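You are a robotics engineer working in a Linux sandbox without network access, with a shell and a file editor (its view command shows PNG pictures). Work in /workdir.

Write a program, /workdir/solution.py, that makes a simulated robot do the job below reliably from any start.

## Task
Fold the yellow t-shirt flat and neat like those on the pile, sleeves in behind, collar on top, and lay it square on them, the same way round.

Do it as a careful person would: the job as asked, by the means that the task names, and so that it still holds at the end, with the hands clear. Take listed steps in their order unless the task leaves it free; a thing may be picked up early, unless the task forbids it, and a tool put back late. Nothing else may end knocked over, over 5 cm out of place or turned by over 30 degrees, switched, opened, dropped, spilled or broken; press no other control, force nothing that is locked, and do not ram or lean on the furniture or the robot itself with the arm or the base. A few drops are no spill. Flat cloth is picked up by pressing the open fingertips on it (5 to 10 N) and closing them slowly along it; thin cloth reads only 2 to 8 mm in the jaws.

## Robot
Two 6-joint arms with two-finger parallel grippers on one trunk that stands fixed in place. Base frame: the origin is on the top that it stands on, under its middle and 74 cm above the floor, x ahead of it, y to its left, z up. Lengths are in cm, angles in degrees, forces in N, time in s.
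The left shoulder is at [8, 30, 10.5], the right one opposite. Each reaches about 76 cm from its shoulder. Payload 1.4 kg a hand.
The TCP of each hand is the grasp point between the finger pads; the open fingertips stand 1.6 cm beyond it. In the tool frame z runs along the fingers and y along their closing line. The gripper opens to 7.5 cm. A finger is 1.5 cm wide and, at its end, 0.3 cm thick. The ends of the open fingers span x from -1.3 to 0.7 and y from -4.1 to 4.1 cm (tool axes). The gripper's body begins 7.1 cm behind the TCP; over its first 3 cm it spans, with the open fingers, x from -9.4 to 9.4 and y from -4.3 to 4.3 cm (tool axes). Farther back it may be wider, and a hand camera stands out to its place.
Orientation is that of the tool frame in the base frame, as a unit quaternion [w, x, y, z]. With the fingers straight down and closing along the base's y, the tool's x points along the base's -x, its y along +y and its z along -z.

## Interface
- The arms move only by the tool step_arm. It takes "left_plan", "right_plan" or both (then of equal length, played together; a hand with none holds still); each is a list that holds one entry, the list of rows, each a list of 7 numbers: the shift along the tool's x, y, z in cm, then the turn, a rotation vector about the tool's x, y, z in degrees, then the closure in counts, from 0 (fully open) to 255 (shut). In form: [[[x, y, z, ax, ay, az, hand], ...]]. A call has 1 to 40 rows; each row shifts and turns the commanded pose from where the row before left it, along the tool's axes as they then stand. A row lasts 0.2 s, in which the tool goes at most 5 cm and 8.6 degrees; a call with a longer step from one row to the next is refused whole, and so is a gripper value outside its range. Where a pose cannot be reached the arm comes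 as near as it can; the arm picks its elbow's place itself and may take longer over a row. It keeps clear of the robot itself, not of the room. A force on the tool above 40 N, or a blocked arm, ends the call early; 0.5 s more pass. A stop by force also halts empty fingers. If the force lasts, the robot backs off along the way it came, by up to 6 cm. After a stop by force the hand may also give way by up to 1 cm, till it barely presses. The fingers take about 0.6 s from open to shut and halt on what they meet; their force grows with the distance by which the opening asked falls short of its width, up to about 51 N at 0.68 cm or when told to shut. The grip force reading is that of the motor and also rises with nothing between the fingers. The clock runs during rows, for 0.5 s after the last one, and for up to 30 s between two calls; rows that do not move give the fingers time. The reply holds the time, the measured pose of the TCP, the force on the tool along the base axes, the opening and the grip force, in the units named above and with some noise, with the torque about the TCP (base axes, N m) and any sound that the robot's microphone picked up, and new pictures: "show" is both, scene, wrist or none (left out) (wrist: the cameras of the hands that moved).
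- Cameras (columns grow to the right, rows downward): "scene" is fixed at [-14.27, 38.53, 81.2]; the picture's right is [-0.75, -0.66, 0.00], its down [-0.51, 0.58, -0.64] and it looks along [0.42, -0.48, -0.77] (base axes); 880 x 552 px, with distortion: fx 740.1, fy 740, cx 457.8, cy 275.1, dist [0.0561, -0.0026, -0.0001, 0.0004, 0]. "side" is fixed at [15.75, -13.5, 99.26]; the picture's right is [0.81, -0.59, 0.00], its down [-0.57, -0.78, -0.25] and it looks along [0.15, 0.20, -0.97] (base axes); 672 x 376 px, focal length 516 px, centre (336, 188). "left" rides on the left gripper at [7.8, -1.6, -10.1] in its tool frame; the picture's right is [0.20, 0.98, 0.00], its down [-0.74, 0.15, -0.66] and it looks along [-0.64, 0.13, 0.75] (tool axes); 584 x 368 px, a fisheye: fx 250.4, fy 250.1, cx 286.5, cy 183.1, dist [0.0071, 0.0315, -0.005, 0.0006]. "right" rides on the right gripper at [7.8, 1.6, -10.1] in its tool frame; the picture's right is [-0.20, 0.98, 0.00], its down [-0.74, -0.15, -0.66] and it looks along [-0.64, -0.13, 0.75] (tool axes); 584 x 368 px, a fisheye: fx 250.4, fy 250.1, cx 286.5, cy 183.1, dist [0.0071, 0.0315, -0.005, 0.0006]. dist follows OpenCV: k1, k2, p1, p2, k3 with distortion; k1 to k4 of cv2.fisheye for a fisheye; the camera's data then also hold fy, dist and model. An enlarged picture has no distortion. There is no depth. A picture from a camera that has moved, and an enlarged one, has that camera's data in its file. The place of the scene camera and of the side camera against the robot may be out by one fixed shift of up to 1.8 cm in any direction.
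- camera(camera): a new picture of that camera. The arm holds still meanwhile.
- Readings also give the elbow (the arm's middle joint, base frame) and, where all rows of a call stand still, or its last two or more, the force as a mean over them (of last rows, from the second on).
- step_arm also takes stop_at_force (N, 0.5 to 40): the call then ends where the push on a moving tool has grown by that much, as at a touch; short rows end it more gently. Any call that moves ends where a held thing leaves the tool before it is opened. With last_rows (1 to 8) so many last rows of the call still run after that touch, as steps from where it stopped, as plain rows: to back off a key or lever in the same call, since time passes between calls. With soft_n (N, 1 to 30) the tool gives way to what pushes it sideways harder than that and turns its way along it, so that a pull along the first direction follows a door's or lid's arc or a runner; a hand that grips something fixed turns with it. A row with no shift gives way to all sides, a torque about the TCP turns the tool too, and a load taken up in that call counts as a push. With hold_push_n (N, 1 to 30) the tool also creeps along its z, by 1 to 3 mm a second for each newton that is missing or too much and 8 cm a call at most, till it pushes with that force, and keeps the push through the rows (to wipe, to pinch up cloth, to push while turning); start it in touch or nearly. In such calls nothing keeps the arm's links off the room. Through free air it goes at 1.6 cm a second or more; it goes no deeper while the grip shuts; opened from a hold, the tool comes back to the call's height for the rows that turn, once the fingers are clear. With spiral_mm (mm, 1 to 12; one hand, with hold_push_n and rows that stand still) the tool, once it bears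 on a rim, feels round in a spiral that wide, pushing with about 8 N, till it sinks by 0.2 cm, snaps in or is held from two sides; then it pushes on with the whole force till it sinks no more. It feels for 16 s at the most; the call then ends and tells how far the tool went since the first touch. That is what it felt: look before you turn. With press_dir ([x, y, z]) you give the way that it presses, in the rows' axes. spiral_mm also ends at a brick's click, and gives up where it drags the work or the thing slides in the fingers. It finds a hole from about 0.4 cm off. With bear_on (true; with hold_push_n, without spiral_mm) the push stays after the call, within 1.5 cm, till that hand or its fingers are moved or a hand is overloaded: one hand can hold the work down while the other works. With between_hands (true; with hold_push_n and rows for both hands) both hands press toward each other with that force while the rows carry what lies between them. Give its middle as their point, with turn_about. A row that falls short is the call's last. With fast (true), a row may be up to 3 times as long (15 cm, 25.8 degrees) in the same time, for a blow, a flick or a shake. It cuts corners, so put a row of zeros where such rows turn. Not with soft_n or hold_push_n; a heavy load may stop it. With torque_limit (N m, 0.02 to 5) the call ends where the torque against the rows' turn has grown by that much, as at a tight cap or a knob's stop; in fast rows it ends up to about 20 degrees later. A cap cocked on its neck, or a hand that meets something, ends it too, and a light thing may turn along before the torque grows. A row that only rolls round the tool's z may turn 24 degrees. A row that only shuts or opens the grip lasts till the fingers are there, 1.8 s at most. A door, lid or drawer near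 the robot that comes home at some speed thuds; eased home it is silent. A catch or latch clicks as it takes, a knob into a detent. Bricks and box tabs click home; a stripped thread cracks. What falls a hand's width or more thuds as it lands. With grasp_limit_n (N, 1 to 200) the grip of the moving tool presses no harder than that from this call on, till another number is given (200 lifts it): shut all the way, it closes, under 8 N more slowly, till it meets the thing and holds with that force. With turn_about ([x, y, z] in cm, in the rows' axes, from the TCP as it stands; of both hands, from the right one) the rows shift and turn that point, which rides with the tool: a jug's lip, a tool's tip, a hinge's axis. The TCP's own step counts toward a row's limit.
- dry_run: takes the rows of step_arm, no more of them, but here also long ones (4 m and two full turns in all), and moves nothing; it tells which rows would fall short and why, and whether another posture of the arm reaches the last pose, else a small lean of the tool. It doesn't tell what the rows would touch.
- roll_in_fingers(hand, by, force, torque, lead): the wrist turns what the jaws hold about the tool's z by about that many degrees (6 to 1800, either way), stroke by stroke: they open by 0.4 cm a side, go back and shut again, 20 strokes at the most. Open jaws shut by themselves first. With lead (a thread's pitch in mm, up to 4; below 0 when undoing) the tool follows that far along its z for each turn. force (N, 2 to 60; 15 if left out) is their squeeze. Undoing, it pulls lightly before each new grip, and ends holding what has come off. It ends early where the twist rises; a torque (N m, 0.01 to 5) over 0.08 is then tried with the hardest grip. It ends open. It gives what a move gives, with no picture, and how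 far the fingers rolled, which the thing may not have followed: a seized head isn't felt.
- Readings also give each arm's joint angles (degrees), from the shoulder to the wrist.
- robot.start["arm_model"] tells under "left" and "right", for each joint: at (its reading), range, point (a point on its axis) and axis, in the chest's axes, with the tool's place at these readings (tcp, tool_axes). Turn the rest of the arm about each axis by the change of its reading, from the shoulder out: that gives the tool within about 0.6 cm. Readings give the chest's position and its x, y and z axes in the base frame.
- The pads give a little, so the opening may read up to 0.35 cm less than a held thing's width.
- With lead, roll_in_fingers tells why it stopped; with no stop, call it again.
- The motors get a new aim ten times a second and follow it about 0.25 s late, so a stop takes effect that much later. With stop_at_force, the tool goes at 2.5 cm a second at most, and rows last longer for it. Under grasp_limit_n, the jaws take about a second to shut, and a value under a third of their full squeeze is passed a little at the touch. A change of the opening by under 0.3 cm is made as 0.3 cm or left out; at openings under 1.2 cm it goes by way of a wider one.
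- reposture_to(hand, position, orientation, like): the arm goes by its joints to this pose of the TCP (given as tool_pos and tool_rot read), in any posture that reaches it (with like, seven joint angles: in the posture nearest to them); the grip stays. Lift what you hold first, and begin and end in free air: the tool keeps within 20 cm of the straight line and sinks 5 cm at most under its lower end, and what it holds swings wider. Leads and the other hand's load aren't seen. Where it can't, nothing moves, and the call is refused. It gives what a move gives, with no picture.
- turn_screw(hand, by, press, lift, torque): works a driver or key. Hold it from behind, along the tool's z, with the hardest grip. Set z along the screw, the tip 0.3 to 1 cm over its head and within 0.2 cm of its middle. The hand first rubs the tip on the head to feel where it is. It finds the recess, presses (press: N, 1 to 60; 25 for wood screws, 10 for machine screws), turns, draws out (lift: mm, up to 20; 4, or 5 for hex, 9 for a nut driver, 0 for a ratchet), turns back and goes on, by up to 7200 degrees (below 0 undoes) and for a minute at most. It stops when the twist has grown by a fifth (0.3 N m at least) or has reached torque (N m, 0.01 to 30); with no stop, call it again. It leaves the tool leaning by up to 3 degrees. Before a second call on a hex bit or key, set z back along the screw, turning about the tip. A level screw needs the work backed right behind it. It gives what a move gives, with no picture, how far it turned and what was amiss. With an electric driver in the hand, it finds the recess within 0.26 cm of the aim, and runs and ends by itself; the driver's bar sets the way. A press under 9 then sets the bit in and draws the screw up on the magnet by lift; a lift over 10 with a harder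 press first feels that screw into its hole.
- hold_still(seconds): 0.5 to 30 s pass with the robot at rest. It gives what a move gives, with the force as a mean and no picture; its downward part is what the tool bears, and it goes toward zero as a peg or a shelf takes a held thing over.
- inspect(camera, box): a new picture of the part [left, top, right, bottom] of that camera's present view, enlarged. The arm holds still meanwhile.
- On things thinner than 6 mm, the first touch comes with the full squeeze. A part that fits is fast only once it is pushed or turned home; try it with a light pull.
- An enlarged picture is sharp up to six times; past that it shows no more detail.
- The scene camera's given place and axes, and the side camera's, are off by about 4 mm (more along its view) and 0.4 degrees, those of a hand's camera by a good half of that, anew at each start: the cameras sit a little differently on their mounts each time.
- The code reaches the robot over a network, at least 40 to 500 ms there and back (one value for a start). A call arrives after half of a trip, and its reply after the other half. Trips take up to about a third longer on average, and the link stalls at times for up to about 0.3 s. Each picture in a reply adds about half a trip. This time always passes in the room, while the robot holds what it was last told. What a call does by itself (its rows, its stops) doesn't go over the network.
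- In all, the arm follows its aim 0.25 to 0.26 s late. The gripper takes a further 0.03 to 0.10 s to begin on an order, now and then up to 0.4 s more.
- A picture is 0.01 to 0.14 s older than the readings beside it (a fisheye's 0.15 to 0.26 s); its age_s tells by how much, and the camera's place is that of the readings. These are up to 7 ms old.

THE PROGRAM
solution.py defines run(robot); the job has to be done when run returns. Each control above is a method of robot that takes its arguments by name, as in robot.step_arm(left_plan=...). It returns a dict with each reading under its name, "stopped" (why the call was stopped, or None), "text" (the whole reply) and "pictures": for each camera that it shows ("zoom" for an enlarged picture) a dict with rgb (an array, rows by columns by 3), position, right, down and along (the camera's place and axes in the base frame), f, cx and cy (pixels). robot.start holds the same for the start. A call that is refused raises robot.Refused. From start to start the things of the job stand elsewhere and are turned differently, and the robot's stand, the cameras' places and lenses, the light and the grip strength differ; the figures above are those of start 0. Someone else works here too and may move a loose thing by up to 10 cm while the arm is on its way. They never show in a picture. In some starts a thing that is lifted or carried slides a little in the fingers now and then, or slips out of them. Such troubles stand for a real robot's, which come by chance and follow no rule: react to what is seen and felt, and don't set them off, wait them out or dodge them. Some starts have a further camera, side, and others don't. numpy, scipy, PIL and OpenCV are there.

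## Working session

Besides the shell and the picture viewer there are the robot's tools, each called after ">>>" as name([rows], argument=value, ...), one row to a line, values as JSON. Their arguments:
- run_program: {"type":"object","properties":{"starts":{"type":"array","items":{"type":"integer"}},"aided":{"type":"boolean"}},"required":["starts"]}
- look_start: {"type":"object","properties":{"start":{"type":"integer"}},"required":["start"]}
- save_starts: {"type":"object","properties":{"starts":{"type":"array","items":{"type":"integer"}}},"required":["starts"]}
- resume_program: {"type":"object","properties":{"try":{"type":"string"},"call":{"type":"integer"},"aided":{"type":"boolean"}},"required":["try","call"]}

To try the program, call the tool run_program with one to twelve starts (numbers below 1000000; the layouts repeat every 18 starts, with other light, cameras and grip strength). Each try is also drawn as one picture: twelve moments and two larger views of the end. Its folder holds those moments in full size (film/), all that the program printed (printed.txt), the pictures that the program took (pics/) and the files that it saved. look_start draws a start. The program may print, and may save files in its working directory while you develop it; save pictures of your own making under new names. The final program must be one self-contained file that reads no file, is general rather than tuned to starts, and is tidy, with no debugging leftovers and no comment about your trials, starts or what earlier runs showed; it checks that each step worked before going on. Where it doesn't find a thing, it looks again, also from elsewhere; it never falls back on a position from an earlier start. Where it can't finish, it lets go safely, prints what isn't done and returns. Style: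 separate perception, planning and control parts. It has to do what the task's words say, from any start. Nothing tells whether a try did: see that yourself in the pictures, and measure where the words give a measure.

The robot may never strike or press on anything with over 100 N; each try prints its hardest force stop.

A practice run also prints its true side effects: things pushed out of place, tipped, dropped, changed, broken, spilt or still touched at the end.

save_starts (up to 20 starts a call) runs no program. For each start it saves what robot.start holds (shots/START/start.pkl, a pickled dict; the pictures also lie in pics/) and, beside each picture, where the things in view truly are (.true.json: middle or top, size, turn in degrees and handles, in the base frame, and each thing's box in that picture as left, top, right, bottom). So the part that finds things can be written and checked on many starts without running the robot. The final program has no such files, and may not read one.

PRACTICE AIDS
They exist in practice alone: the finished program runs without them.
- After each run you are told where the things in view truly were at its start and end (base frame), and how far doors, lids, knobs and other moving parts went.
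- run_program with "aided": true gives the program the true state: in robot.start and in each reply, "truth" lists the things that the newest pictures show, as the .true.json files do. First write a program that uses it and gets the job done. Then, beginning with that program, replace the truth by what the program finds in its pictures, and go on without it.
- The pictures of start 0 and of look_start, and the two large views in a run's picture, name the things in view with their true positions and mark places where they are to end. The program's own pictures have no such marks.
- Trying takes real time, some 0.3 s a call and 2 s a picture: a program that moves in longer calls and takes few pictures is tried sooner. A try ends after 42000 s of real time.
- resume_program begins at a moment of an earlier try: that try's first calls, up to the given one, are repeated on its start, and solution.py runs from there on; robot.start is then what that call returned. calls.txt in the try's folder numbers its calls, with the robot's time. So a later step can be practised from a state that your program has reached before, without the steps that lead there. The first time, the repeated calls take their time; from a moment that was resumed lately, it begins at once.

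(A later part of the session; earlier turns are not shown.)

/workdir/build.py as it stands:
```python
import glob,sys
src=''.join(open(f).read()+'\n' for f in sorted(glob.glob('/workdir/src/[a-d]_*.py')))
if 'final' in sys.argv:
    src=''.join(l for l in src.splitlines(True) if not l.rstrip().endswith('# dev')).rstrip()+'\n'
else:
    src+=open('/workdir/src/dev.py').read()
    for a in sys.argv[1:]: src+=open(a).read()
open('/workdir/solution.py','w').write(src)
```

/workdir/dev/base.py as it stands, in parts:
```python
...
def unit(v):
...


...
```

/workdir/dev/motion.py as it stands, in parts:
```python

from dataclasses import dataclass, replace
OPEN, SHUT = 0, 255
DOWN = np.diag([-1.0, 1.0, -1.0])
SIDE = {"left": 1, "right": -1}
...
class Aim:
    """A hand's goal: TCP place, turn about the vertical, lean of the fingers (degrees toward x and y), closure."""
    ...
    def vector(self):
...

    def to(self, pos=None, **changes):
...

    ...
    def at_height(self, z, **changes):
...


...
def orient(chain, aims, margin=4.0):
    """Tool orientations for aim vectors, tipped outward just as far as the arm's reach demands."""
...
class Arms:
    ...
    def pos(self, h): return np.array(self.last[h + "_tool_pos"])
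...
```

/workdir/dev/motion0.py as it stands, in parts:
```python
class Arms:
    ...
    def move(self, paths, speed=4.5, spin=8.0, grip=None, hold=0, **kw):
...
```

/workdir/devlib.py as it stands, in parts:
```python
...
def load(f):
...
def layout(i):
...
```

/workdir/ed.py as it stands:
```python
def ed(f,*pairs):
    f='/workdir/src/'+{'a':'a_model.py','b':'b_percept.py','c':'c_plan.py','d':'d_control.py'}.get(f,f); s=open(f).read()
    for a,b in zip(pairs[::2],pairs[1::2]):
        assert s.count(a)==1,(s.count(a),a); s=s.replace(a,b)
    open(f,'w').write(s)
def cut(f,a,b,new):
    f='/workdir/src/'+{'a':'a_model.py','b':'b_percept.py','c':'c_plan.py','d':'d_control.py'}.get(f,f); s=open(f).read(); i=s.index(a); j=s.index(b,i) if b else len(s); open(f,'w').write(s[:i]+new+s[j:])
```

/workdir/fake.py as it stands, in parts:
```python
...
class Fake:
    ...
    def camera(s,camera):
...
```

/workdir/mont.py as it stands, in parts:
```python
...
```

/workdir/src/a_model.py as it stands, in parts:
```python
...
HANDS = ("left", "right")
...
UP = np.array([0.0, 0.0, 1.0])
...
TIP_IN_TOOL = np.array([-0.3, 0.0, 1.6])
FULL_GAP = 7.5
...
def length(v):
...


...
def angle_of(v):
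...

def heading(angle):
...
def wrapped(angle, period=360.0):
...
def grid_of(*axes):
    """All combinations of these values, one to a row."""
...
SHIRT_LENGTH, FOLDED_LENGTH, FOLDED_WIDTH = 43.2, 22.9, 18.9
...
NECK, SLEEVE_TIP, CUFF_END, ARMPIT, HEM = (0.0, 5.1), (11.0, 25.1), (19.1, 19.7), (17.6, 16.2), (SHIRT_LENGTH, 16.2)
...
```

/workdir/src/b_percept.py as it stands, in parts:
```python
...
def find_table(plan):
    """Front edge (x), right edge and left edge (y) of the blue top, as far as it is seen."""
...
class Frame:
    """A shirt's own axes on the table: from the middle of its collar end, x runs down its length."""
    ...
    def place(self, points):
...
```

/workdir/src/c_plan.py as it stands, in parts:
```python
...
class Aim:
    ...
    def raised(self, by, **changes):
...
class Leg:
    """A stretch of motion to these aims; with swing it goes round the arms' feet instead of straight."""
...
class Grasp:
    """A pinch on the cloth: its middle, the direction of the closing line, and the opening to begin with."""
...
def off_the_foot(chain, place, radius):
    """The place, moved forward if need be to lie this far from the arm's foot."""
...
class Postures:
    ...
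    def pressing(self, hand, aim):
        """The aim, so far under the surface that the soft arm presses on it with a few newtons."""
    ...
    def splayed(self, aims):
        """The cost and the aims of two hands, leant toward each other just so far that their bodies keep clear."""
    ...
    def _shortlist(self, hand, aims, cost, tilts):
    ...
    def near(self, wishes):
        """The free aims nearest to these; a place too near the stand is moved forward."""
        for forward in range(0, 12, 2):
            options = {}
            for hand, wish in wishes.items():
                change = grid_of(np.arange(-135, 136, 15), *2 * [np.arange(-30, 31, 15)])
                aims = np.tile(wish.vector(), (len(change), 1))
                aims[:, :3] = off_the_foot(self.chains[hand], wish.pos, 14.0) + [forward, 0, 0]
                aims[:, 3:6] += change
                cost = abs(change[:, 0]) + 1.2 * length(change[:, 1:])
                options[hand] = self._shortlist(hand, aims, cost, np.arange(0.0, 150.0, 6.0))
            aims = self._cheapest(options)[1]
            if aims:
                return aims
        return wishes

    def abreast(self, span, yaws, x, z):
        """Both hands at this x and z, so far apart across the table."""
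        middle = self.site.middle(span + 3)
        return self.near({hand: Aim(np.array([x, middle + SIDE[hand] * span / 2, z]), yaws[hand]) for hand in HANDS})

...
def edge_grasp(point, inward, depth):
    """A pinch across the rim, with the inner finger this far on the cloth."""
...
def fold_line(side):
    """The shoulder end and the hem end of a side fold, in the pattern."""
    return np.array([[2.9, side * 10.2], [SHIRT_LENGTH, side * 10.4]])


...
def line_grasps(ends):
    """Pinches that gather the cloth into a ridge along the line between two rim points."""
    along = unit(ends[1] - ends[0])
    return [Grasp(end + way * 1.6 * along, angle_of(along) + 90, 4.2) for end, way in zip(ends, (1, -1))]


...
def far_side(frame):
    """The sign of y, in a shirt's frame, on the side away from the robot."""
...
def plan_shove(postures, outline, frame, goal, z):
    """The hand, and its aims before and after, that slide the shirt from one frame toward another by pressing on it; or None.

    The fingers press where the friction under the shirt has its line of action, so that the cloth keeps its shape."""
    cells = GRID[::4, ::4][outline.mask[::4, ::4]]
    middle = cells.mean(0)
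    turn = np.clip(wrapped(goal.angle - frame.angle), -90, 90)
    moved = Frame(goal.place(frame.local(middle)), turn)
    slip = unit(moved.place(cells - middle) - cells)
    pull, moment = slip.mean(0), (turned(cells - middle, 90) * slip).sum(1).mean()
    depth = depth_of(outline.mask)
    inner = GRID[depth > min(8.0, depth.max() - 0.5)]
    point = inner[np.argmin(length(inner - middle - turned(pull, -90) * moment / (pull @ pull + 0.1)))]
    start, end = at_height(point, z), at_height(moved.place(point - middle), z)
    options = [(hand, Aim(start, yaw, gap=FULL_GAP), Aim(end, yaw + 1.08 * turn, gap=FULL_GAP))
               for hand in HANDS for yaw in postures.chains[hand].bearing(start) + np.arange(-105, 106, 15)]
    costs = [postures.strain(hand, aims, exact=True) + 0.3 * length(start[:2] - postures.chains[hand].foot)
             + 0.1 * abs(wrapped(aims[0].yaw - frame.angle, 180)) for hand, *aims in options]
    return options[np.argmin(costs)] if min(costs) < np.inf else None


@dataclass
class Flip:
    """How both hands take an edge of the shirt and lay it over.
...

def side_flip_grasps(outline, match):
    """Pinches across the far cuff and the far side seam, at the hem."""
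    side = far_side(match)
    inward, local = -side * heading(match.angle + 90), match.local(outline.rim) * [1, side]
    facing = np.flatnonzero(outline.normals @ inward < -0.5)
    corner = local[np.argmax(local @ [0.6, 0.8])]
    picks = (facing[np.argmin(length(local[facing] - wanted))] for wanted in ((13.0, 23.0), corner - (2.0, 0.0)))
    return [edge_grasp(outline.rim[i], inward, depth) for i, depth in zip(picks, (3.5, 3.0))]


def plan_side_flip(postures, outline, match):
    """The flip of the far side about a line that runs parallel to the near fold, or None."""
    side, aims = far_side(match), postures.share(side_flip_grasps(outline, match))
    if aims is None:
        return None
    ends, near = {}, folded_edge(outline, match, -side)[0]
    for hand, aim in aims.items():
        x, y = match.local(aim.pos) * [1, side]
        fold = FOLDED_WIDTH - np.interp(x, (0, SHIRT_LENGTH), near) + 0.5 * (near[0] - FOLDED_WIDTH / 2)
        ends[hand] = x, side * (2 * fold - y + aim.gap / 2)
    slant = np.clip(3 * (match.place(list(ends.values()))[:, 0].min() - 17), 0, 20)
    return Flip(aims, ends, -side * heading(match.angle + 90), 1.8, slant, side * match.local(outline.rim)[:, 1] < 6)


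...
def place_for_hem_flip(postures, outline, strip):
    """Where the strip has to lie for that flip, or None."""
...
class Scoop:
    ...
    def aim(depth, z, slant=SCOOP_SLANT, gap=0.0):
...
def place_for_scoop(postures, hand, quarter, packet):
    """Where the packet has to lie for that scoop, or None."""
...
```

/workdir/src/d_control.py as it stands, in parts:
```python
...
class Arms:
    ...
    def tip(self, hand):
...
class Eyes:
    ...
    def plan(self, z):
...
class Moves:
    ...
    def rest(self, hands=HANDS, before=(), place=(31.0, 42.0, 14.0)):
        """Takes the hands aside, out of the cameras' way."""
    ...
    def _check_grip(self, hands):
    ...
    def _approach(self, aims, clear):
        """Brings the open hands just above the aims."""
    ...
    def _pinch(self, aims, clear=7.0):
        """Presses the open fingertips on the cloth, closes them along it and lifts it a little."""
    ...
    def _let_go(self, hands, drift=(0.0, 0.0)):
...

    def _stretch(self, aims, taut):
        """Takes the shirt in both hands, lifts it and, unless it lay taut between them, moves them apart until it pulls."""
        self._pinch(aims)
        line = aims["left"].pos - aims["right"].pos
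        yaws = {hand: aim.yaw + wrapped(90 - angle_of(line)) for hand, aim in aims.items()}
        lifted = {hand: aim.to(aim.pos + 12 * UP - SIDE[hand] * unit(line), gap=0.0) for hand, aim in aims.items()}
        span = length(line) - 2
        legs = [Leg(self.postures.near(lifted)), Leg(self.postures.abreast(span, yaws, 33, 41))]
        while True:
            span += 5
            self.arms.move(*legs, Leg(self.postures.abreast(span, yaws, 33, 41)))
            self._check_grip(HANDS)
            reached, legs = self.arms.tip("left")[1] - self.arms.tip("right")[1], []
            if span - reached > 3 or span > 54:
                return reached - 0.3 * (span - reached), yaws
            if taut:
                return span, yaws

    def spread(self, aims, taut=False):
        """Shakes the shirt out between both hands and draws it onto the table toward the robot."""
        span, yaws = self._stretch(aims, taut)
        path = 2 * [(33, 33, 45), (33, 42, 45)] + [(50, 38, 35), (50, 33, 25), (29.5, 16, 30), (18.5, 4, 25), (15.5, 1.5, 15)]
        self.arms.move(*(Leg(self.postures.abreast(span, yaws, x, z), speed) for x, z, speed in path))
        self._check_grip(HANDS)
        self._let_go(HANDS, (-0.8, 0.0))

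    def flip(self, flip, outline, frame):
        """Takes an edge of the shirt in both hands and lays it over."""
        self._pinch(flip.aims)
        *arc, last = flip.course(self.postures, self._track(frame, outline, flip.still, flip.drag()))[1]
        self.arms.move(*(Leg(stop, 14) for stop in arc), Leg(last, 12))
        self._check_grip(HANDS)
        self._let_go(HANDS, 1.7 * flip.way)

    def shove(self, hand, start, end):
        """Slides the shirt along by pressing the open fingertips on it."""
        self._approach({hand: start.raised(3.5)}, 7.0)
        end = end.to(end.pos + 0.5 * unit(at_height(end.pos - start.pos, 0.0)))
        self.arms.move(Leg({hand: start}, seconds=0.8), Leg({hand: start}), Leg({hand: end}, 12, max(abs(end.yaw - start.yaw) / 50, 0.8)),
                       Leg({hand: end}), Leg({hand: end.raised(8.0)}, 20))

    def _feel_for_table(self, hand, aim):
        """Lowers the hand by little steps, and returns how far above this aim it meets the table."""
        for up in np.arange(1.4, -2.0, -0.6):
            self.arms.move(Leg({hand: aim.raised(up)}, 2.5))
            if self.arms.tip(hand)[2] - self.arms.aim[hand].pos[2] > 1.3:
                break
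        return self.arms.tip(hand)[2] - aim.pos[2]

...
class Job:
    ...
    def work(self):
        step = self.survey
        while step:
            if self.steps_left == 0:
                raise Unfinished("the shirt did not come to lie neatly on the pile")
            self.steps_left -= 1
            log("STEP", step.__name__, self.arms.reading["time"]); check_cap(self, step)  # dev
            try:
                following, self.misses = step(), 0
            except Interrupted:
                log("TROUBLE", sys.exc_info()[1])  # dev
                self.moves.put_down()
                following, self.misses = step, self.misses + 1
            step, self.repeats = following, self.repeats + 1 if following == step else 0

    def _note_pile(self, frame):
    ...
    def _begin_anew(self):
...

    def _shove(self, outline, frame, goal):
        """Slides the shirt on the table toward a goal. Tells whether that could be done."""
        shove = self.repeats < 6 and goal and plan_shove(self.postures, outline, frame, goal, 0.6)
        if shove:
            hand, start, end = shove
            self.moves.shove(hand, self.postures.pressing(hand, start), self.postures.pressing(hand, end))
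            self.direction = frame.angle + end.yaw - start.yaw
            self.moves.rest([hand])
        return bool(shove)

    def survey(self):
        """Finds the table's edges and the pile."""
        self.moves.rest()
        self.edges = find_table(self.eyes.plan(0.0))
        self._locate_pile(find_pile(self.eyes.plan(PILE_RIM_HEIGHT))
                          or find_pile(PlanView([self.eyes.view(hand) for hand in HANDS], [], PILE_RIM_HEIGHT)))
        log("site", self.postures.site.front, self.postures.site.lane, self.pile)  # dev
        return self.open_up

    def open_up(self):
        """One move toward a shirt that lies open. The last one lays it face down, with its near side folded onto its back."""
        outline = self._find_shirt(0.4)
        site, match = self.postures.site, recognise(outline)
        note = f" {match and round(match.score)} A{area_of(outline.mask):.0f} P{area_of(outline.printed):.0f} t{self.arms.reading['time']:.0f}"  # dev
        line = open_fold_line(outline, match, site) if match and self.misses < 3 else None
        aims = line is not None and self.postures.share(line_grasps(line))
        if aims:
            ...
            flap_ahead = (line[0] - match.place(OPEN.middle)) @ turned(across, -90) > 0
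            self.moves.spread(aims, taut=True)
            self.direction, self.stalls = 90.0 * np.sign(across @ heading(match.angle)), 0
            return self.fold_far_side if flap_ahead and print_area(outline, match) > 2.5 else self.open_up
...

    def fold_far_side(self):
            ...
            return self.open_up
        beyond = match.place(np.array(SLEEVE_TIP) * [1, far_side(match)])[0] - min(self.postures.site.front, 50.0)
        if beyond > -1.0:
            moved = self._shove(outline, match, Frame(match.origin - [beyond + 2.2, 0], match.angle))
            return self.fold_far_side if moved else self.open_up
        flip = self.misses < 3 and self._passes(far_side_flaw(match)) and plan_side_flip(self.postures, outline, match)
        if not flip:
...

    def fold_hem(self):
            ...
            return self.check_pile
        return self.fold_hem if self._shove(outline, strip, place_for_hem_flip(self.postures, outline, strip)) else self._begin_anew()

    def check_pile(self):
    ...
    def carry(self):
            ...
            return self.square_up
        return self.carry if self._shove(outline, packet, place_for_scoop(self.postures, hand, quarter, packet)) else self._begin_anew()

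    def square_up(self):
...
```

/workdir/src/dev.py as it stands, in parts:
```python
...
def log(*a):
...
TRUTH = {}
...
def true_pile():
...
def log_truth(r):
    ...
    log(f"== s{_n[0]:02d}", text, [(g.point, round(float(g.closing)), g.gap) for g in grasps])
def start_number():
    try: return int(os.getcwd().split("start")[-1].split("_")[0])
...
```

```bash
cd /workdir && cat > tmp/t1.py <<'E'
exec(open('devlib.py').read())
pile,site,P=layout(11)
ch=P.chains['left']
print(ch.foot, ch.range, ch.links, ch.shoulder)
for yaw0 in (-90,90,0):
  print('yaw',yaw0)
  for y in (15,17.5,20,22.5):
    out=[]
    for x in (9,10,11,12,13,14,15.5):
        change = grid_of(np.arange(-45, 46, 15), *2 * [np.arange(-45, 46, 7.5)])
        aims=np.tile(Aim(np.array([x,y,1.5]),yaw0).vector(),(len(change),1)); aims[:,3:6]+=change
        cost=abs(change[:,0])+0.5*length(change[:,1:])
        a,c,b=P._shortlist('left',aims,cost,np.zeros(1))
        out.append(f"{x}: {a[0][3:6].astype(int)} {c[0]:.0f}" if len(c) else f"{x}: -")
    print(y,' | '.join(out))
E
python tmp/t1.py
```

```text
[ 6. 30.] [[-148.  173.]
 [ -88.  118.]
 [   2.  175.]
 [ -88.   88.]
 [   2.  178.]
 [-118.  118.]] [26.4 25.2  7.4] (np.float64(2.000099997500125), np.float64(10.49))
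yaw -90
15 9: [-90 -22  22] 18 | 10: [-90 -22  22] 16 | 11: [-90 -15  22] 14 | 12: [-90 -22   7] 12 | 13: [-90 -15   7] 10 | 14: [-90 -15   0] 8 | 15.5: [-90  -7   0] 4
17.5 9: [-90 -30  30] 23 | 10: [-90 -37  15] 20 | 11: [-90 -30  15] 19 | 12: [-90 -30   7] 15 | 13: [-90 -22   7] 13 | 14: [-90 -15   7] 11 | 15.5: [-90 -15   0] 8
20 9: [-90 -37   7] 27 | 10: [-90 -37  15] 24 | 11: [-90 -30   7] 21 | 12: [-90 -30  15] 17 | 13: [-90 -22   7] 14 | 14: [-90 -22   0] 11 | 15.5: [-90 -15   0] 8
22.5 9: [-90 -22  45] 39 | 10: [-90 -22  37] 36 | 11: [-90 -22  30] 33 | 12: [-90 -22  15] 28 | 13: [-90 -15   7] 23 | 14: [-90  -7   7] 19 | 15.5: [-90  -7   7] 12
yaw 90
15 9: [ 60 -22  15] 65 | 10: [ 60 -15  15] 61 | 11: [ 75 -30   7] 56 | 12: [ 75 -22   7] 51 | 13: [ 75 -22   0] 49 | 14: [ 75 -15   0] 44 | 15.5: [75 -7  0] 38
17.5 9: [ 60 -22  22] 68 | 10: [ 75 -30  15] 61 | 11: [ 75 -30  15] 56 | 12: [ 75 -30  15] 54 | 13: [ 75 -22  15] 49 | 14: [ 90 -30   0] 42 | 15.5: [ 90 -22   0] 35
20 9: [ 75 -37  22] 72 | 10: [ 75 -30  22] 66 | 11: [ 75 -30  22] 60 | 12: [ 75 -30  22] 55 | 13: [ 90 -30   7] 50 | 14: [ 90 -30   7] 43 | 15.5: [ 90 -22   7] 36
22.5 9: - | 10: - | 11: [ 75 -37  30] 72 | 12: [ 75 -30  30] 65 | 13: [ 90 -30  15] 50 | 14: [ 90 -30  15] 44 | 15.5: [ 90 -30  15] 35
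yaw 0
15 9: [0 0 0] 0 | 10: [0 0 0] 0 | 11: [0 0 0] 0 | 12: [0 0 0] 0 | 13: [0 0 0] 0 | 14: [0 0 0] 0 | 15.5: [0 0 0] 0
17.5 9: [0 0 7] 11 | 10: [0 0 7] 8 | 11: [0 0 0] 5 | 12: [0 0 0] 2 | 13: [0 0 0] 0 | 14: [0 0 0] 0 | 15.5: [0 0 0] 0
20 9: [ 0 -7 30] 29 | 10: [  0 -15  15] 25 | 11: [ 0 -7  7] 20 | 12: [0 0 0] 13 | 13: [0 0 0] 9 | 14: [0 0 0] 5 | 15.5: [0 0 0] 0
22.5 9: [-45 -22  45] 85 | 10: [-30 -15  45] 68 | 11: [  0 -22  45] 40 | 12: [  0 -22  30] 33 | 13: [  0 -15  15] 25 | 14: [0 0 0] 14 | 15.5: [0 0 7] 9
```

```bash
cd /workdir && cp -r src tmp/src_ctx7 && cat > tmp/e.py <<'E'
from ed import ed, cut
ed('c',
'''off_the_foot(self.chains[hand], wish.pos, 14.0) + [forward, 0, 0]''','''off_the_foot(self.chains[hand], wish.pos, 11.0 if wish.pos[2] < 5 else 14.0) + [forward, 0, 0]''',
'''    def abreast(self, span, yaws, x, z):
        """Both hands at this x and z, so far apart across the table."""
        middle = self.site.middle(span + 3)
''','''    def abreast(self, span, spare, yaws, x, z):
        """Both hands at this x and z, so far apart across the table, and with so much to spare in the lane."""
        middle = self.site.middle(span + spare)
''',
'''[[2.9, side * 10.2], [SHIRT_LENGTH, side * 10.4]]''','''[[3.3, side * 10.9], [SHIRT_LENGTH, side * 10.9]]''',
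'''    return [Grasp(end + way * 1.6 * along, angle_of(along) + 90, 4.2) for end, way in zip(ends, (1, -1))]''',
'''    return [Grasp(end + inset * along, angle_of(along) + 90, 4.2) for end, inset in zip(ends, (2.2, -1.6))]''',
'''    """The hand, and its aims before and after, that slide the shirt from one frame toward another by pressing on it; or None.
''','''    """A hand's aims before and after it slides the packet from one frame toward another by pressing on it; or None.
''',
'''    return options[np.argmin(costs)] if min(costs) < np.inf else None


@dataclass
class Flip:''','''    hand, *aims = options[np.argmin(costs)]
    return [{hand: aim} for aim in aims] if min(costs) < np.inf else None


def plan_slide(postures, frame, goal, lead):
    """Both hands' aims before and after they slide the shirt at full length from one frame to another; or None.

    They press so far from its middle line, on the side that goes ahead, since cloth can be pulled but not pushed."""
    middle = np.array([SHIRT_LENGTH / 2, 0])
    side = np.sign(frame.local(goal.place(middle))[1])
    for reach in (13.5, 11.5, 9.5):
        spots = {hand: middle + [-far_side(frame) * SIDE[hand] * reach, side * lead] for hand in HANDS}
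        costs, aims = zip(*(postures.splayed({hand: Aim(at_height(where.place(spot), 0.6), wrapped(where.angle + 90, 180), gap=FULL_GAP)
                                              for hand, spot in spots.items()}) for where in (frame, goal)))
        if max(costs) < 15:
            return aims
    return None


@dataclass
class Flip:''')
cut('c','def side_flip_grasps','def plan_side_flip','''def cuff_overhang(match, site):
    """By how much the place of the outer finger at the far cuff lies beyond the table's edge or the fingers' range."""
    return match.place([16.0, far_side(match) * 23.6])[0] - min(site.front, 50.0)


def side_flip_grasps(outline, match, site):
    """Pinches across the far cuff and the far side seam, at the hem."""
    side = far_side(match)
    inward, local = -side * heading(match.angle + 90), match.local(outline.rim) * [1, side]
    unfit = 50 * (outline.normals @ inward > -0.5) + 10 * np.maximum(outline.rim[:, 0] + 2.0 - site.front, 0)
    corner = local[np.argmax(local @ [0.6, 0.8])]
    cuff, seam = (outline.rim[np.argmin(length(local - wanted) + unfit)] for wanted in ((13.0, 23.0), corner - (2.0, 0.0)))
    return [edge_grasp(cuff + 0.5 * inward, inward, 3.5), edge_grasp(seam, inward, 3.0)]


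''')
ed('c','side_flip_grasps(outline, match))','side_flip_grasps(outline, match, postures.site))')
cut('d','    def _stretch(','    def flip(','''    def _stretch(self, aims, taut):
        """Takes the shirt in both hands, lifts it and, unless it lay taut between them, moves them apart until it pulls.

        Returns a function that gives the aims of the hands, so far apart, at any x and z."""
        self._pinch(aims)
        line = aims["left"].pos - aims["right"].pos
        yaws = {hand: aim.yaw + wrapped(90 - angle_of(line)) for hand, aim in aims.items()}
        lifted = {hand: aim.to(aim.pos + 12 * UP - SIDE[hand] * unit(line), gap=0.0) for hand, aim in aims.items()}
        span, spare = length(line) - 2, -3.0 if taut else 3.0
        legs = [Leg(self.postures.near(lifted)), Leg(self.postures.abreast(span, spare, yaws, 33, 41))]
        while True:
            span += 5
            self.arms.move(*legs, Leg(self.postures.abreast(span, spare, yaws, 33, 41)))
            self._check_grip(HANDS)
            reached, legs = self.arms.tip("left")[1] - self.arms.tip("right")[1], []
            if span - reached > 3 or span > 54:
                return partial(self.postures.abreast, reached - 0.3 * (span - reached), spare, yaws)
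            if taut:
                return partial(self.postures.abreast, span, spare, yaws)

    def spread(self, aims, end=15.5, taut=False):
        """Shakes the shirt out between both hands and draws it over the table's edge toward the robot, as far as this x."""
        hands_at = self._stretch(aims, taut)
        path = 2 * [(33, 33, 45), (33, 42, 45)] + [(52, 38, 35), (52, 31, 25), (30, 15, 30), (end + 4, 4, 25), (end, 1.5, 15)]
        self.arms.move(*(Leg(hands_at(x, z), speed) for x, z, speed in path))
        self._check_grip(HANDS)
        self._let_go(HANDS, (-0.8, 0.0))

''')
cut('d','    def shove(','    def _feel_for_table','''    def shove(self, starts, ends):
        """Slides the shirt along by pressing the open fingertips of one or both hands on it."""
        self._approach({hand: aim.raised(3.5) for hand, aim in starts.items()}, 7.0)
        ends = {hand: end.to(end.pos + 0.7 * unit(at_height(end.pos - starts[hand].pos, 0.0))) for hand, end in ends.items()}
        turn = max(abs(end.yaw - starts[hand].yaw) for hand, end in ends.items())
        self.arms.move(Leg(starts, seconds=1.0), Leg(ends, 12, max(turn / 50, 0.8)), Leg(ends, seconds=0.2),
                       Leg({hand: end.raised(8.0) for hand, end in ends.items()}, 20))

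''')
cut('d','    def _shove(','    def survey','''    def _shove(self, stages):
        """Slides the shirt on the table by the hands' aims before and after, if there are any. Tells whether that was done."""
        if not stages or self.repeats > 5:
            return False
        self.moves.shove(*({hand: self.postures.pressing(hand, aim) for hand, aim in aims.items()} for aims in stages))
        self.direction += np.mean([end.yaw - stages[0][hand].yaw for hand, end in stages[1].items()])
        self.moves.rest(list(stages[0]))
        return True

''')
ed('d','''            self.moves.spread(aims, taut=True)
''','''            self.moves.spread(aims, np.clip(site.front - 32.5, 12.0, 15.5), taut=True)
''',
'''        beyond = match.place(np.array(SLEEVE_TIP) * [1, far_side(match)])[0] - min(self.postures.site.front, 50.0)
        if beyond > -1.0:
            moved = self._shove(outline, match, Frame(match.origin - [beyond + 2.2, 0], match.angle))
            return self.fold_far_side if moved else self.open_up
''','''        beyond = cuff_overhang(match, self.postures.site)
        log("NOTE beyond", round(beyond, 1))  # dev
        if beyond > 0:
            slide = plan_slide(self.postures, match, Frame(match.origin - [beyond + 1.5, 0], match.angle), 6.0)
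            return self.fold_far_side if self._shove(slide) else self.open_up
''',
'''        return self.fold_hem if self._shove(outline, strip, place_for_hem_flip(self.postures, outline, strip)) else self._begin_anew()
''','''        goal = place_for_hem_flip(self.postures, outline, strip)
        return self.fold_hem if self._shove(goal and plan_slide(self.postures, strip, goal, 4.0)) else self._begin_anew()
''',
'''        return self.carry if self._shove(outline, packet, place_for_scoop(self.postures, hand, quarter, packet)) else self._begin_anew()
''','''        goal = place_for_scoop(self.postures, hand, quarter, packet)
        return self.carry if self._shove(goal and plan_shove(self.postures, outline, packet, goal, 0.6)) else self._begin_anew()
''',
'''        step = self.survey
        while step:''','''        step = self.survey
        step = first_step(self) or step  # dev
        while step:''')
ed('a','from dataclasses import dataclass, replace\n','from dataclasses import dataclass, replace\nfrom functools import partial\n')
ed('dev.py','def start_number():','def first_step(job): return None\ndef start_number():')
E
PYTHONPATH=. python tmp/e.py
cat > exp/resume.py <<'E'

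import pickle
_run = run
def first_step(job):
    for h in HANDS:
        a = Aim(np.array([31.0, SIDE[h] * 42.0, 14.0]), SIDE[h] * -10.0, gap=4.5); R = orient(job.arms.chains[h], a.vector()[None])[0][0]
        if length(job.arms.tip(h) - a.pos) < 2: job.arms.aim[h], job.arms.sent[h] = a, (a.pos - R @ TIP_IN_TOOL, R)
    if FIRST in ("carry", "square_up"): job.survey()
    else:
        job.edges = find_table(job.eyes.plan(0.0)); job._note_pile(true_pile())
    c = np.array(TRUTH["own_corners"])[:2, :2].mean(0)
    job.direction = DIRECTION if DIRECTION is not None else angle_of(c - np.array(TRUTH["neck"][:2]))
    return getattr(job, FIRST)
def run(robot):
    if "arm_model" not in robot.start: robot.start["arm_model"] = pickle.load(open("/workdir/shots/0/start.pkl", "rb"))["arm_model"]
    pics = {}
    for c in ("side", "scene"):
        r = robot.camera(camera=c); log_truth(r); pics[c] = r["pictures"][c]
    robot.start["pictures"] = pics
    _run(robot)
CAP = 0
E
cat > exp/set.py <<'E'
FIRST, DIRECTION = "fold_far_side", None
E
cat fake.py | head -120
```

```text
"""Kinematic stand-in: fake.py START scenario,scenario,...  (one scenario per release)"""
import pickle,sys,os,numpy as np, importlib.util, cv2
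from scipy.spatial.transform import Rotation as Rot
import glob,json
def truth(i):
    T=[json.load(open(f)) for f in glob.glob(f'/workdir/shots/{i}/pics/*.true.json')]
    return [t for j in T for t in (j if isinstance(j,list) else j.get('things',j))]
class Done(BaseException): pass
class Fake:
    class Refused(Exception): pass
    def __init__(s,i,m,scen):
        s.start=pickle.load(open(f'/workdir/shots/{i}/start.pkl','rb')); s.s=dict(s.start); s.start['truth']=truth(i); s.m=m; s.scen=scen; s.k=0; s.shut=False; s.i=i
        s.ch={h:m.Chain(h,s.start['arm_model'][h],np.array(s.start['chest position'])) for h in m.HANDS}
    def low(s,h,P,rows):
        s.held=getattr(s,'held',{})
        for p,r in zip(P,rows):
            if r[6]==255 and p[2]<4: s.held[h]=True
            elif r[6]<200 and s.held.get(h): s.held[h]=False; s.rel=True
        if P[:,2].min()<6 and rows[-1][6]==0 and P[-1,2]>P[:,2].min()+5 and len(rows)>8 and P[0,2]<11: 
            low=P[P[:,2]<P[:,2].min()+1.2]; turn=-sum(r[5] for r in rows); print('shove',h,low[0].round(),low[-1].round(),round(turn))
            if hasattr(s,'pose'): c,a=s.pose; s.pose=low[-1,:2]+s.m.turned(c-low[0,:2],turn/1.08),a+turn/1.08
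        return bool(s.held.get(h))
    def step_arm(s,**k):
        m=s.m; B={}
        n=max(len(k[h+'_plan'][0]) for h in m.HANDS if h+'_plan' in k)
        for h in m.HANDS:
            rows=k[h+'_plan'][0] if h+'_plan' in k else [[0]*7]*n; assert len(rows)==n<=40
            q=s.s[h+'_tool_rot'];R=Rot.from_quat(list(q[1:])+[q[0]]);p=np.array(s.s[h+'_tool_pos']); P=[];Rs=[]
            f=3 if k.get('fast') else 1
            for r in rows:
                assert np.linalg.norm(r[:3])<=5*f and np.linalg.norm(r[3:6])<=8.6*f,r
                p=p+R.apply(r[:3]);R=R*Rot.from_rotvec(r[3:6],degrees=True); P.append(p+R.apply(m.TIP_IN_TOOL)); Rs.append(R.as_matrix())
            P,Rs=np.array(P),np.array(Rs); c=s.ch[h]; B[h]=c.balls(P,Rs); sl=c.slack(P,Rs); cl=c.clearance(B[h])
            if sl.min()<0: print('t',s.s['time'],h,'REACH',P[sl.argmin()].round(),sl.min().round())
            if np.nanmin(cl)<1: print('t',s.s['time'],h,'STAND',P[np.nanargmin(cl)].round(),np.nanmin(cl).round(1))
            if np.nanmax(B[h][...,0]+c.radii)>56: print('t',s.s['time'],h,'WALL',np.nanmax(B[h][...,0]+c.radii).round(1))
            if h+'_plan' in k:
                q=R.as_quat(); s.s[h+'_tool_rot']=[q[3],*q[:3]]; s.s[h+'_tool_pos']=list(p); s.s[h+'_width']=max(.4*s.low(h,P,rows),7.5*(1-r[6]/255))
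        d=(np.linalg.norm(B['left'][:,:,None]-B['right'][:,None],axis=-1)-c.radii-c.radii[:,None]).min((1,2))
        if np.nanmin(d)<1: print('t',s.s['time'],'ARMS row',np.nanargmin(d),np.nanmin(d).round(1))
        if getattr(s,'rel',0): s.k+=1; s.rel=False
        s.s['time']=round(s.s['time']+.2*n+.6,1)
        return dict(s.s)
    def hold_still(s,seconds): return dict(s.s)
    def camera(s,camera):
        m=s.m
        if s.k>=len(s.scen): raise Done
        sc=s.scen[s.k]; pic=dict(s.s['pictures'][camera])
        if camera in m.HANDS:
            g=m.SIDE[camera]; R=m.matrix_of(s.s[camera+'_tool_rot']); A=np.array([[.2*g,.98,0],[-.74,.15*g,-.66],[-.64,.13*g,.75]])@R.T
            pic.update(position=s.s[camera+'_tool_pos']+R@[7.8,-1.6*g,-10.1],right=A[0],down=A[1],along=A[2]); v=m.View(pic)
            px=np.moveaxis(np.indices(pic['rgb'].shape[:2])[::-1],0,-1).astype(float)
            side=s.camera('side')['pictures']['side']; im=m.sampled(side['rgb'],m.View(side).project(m.at_height(v.on_plane(px,0),0))); im[im.max(-1)==0]=(80,120,170)
            t=[t for t in s.start['truth'] if 'teal' in t['name']][0]; a=t['yaw']-90; pile=m.Slab(np.array(t['centre'][:2])-11.45*m.heading(a),a)
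            P=pile.local(v.on_plane(px,2.5)); o=m.FOLDED.outside(P); im[o<6]=(80,120,170); im[o<0]=(40,130,125); im[m.length(P-m.PRINT)<3.5]=(220,220,220)
            if sc=='piled': P=pile.local(v.on_plane(px,5.5)); im[m.FOLDED.outside(P)<0]=(210,170,40); im[m.length(P-m.PRINT)<3.5]=(220,220,220)
            pic['rgb']=im
        elif sc!='heap':
            im=pic['rgb'].copy(); v=m.View(pic); rng=np.random.default_rng(s.i*100+s.k)
            poly=lambda P,c: cv2.fillPoly(im,[np.rint(v.project(m.at_height(P,0))*16).astype(np.int32)],c,shift=4)
            poly([[10,-33],[44,-33],[44,30],[10,30],[10,19],[6.5,19],[6.5,-19],[10,-19]],(80,120,170))
            if sc.endswith('.npz'):
                z=np.load(sc); H,W=im.shape[:2]; P=v.on_plane(np.moveaxis(np.indices((H,W))[::-1],0,-1).astype(float),0.4); im=m.on_grid(z['rgb'],P)
            else:
                if sc in('up','down'): a=(90 if s.i%2 else -90)+rng.uniform(-25,25); c=np.array([28,-3])+rng.uniform(-2,2,2)
                else:
                    if not hasattr(s,'pose'): s.pose=np.array([24,-2.])+rng.uniform(-1,1,2),(90 if s.i%2 else -90)+rng.uniform(-3,3)
                    c,a=s.pose
                T=lambda P: c+m.turned(np.array(P)-m.OPEN.middle,a); P=m.OPEN.points.copy()
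                if sc=='first': g=np.sign(a); P[:,1]=g*np.minimum(g*P[:,1],9.5)
                if sc in('strip','pack'): P[:,1]=np.clip(P[:,1],-9.5,9.5)
                if sc=='pack': P[:,0]=np.minimum(P[:,0],22)
                if sc!='piled': poly(T(P),(210,170,40))
                if sc=='up': poly(T([[12,0],[20,4],[20,-4]]),(220,220,220))
            pic['rgb']=im
        return dict(pictures={camera:pic},text='',stopped=None,truth=s.start['truth'])
    def inspect(s,camera,box): return dict(s.s,pictures={'zoom':s.camera(camera)['pictures'][camera]})
if __name__=='__main__':
    sp=importlib.util.spec_from_file_location('solution','/workdir/solution.py'); m=importlib.util.module_from_spec(sp); sys.modules['solution']=m; sp.loader.exec_module(m)
    d=f'/workdir/tmp/fake_start{sys.argv[1]}'; os.makedirs(d,exist_ok=True); os.chdir(d)
    try: m.run(Fake(int(sys.argv[1]),m,sys.argv[2].split(',')))
    except Done: print('scenarios used up')
```

```bash
cd /workdir && python - <<'E'
s=open('fake.py').read()
s=s.replace("if hasattr(s,'pose'): c,a=s.pose;","if hasattr(s,'pose') and (h=='left' or not s.both): c,a=s.pose;").replace("m=s.m; B={}\n","m=s.m; B={}; s.both='left_plan' in k and 'right_plan' in k\n")
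open('fake.py','w').write(s)
E
python build.py && (for i in 0 3; do echo == $i; timeout 280 python fake.py $i heap,up,first,strip,pack,piled 2>&1 | tail -14; done) ; grep -E "STEP|NOTE|TROUB" tmp/fake_start3/log.txt | head -40
```

```text
== 0
shove left [28.  9. -0.] [39. 15. -1.] -22
shove right [ 28. -18.  -0.] [ 29. -10.  -0.] -22
shove left [36. 13. -1.] [ 32. -14.  -1.] -97
shove right [ 31. -15.  -0.] [ 29. -11.  -0.] -50
== 3
shove left [18. 11.  1.] [12. 11. -0.] 0
shove right [ 19. -15.   1.] [ 13. -15.   0.] 0
shove left [22. 13. -0.] [30. 10. -0.] 17
shove right [ 24. -14.  -0.] [ 39. -15.  -1.] 17
STEP survey 0.0
NOTE correction [-0.4  0.6  0.2  0.3  0.4  0. ]
STEP open_up 7.6
STEP open_up 18.6
STEP fold_far_side 33.0
NOTE near 9.2 9.1 0.2
NOTE flaw 0.19
NOTE beyond 3.5
STEP fold_far_side 39.0
NOTE near 9.2 9.0 0.1
NOTE flaw 0.23
NOTE beyond -2.1
NOTE flaw 0.26
STEP fold_hem 48.6
NOTE flaw 0.69
STEP fold_hem 55.2
NOTE flaw 0.68
STEP check_pile 66.4
NOTE correction [ 0.3  0.2  0.1  0.1 -0.2  0.2]
STEP carry 73.4
NOTE flaw 0.44
NOTE laying left 90 4.544444444444445
NOTE z0 -1.3993268826744933
STEP square_up 99.8
```

```bash
cd /workdir && python build.py exp/resume.py exp/set.py
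```

```text
(no output)
```

>>> resume_program(try="031_start47", call=62, aided=true)

```text
start 47: the program ran to its end; ended at 224 s after 64 calls; force stops 0; side effects: none; picture: runs/032_start47/film.png
truly, at the start (base frame, cm): yellow t-shirt middle [20.9, -3.6, 3.6], its own corners (two of the hem, then the upper outer ends) [[21.6, -2.9, 2.4], [21.2, -2.2, 0.1], [18.2, -7.7, 0.1], [20.4, 6.6, 0.1]], the middle of its top edge [14.2, -1.1, 0.5], 18% lying open; folded teal t-shirt middle [26.5, 34.2, 3.1], turned 91.0 degrees; folded red t-shirt middle [26.5, 35.1, 1.0], turned 88.0 degrees
truly, at the end (base frame, cm): yellow t-shirt middle [34.6, 36.3, 4.6], its own corners (two of the hem, then the upper outer ends) [[30.5, 32.5, 4.3], [33.1, 42.2, 4.7], [23.8, 37.9, 4.3], [33.7, 38.9, 4.5]], the middle of its top edge [25.6, 36.6, 4.6], 26% lying open; folded teal t-shirt middle [26.5, 34.2, 3.1], turned 91.0 degrees; folded red t-shirt middle [26.5, 35.1, 1.0], turned 88.0 degrees
Not done: cap.
```

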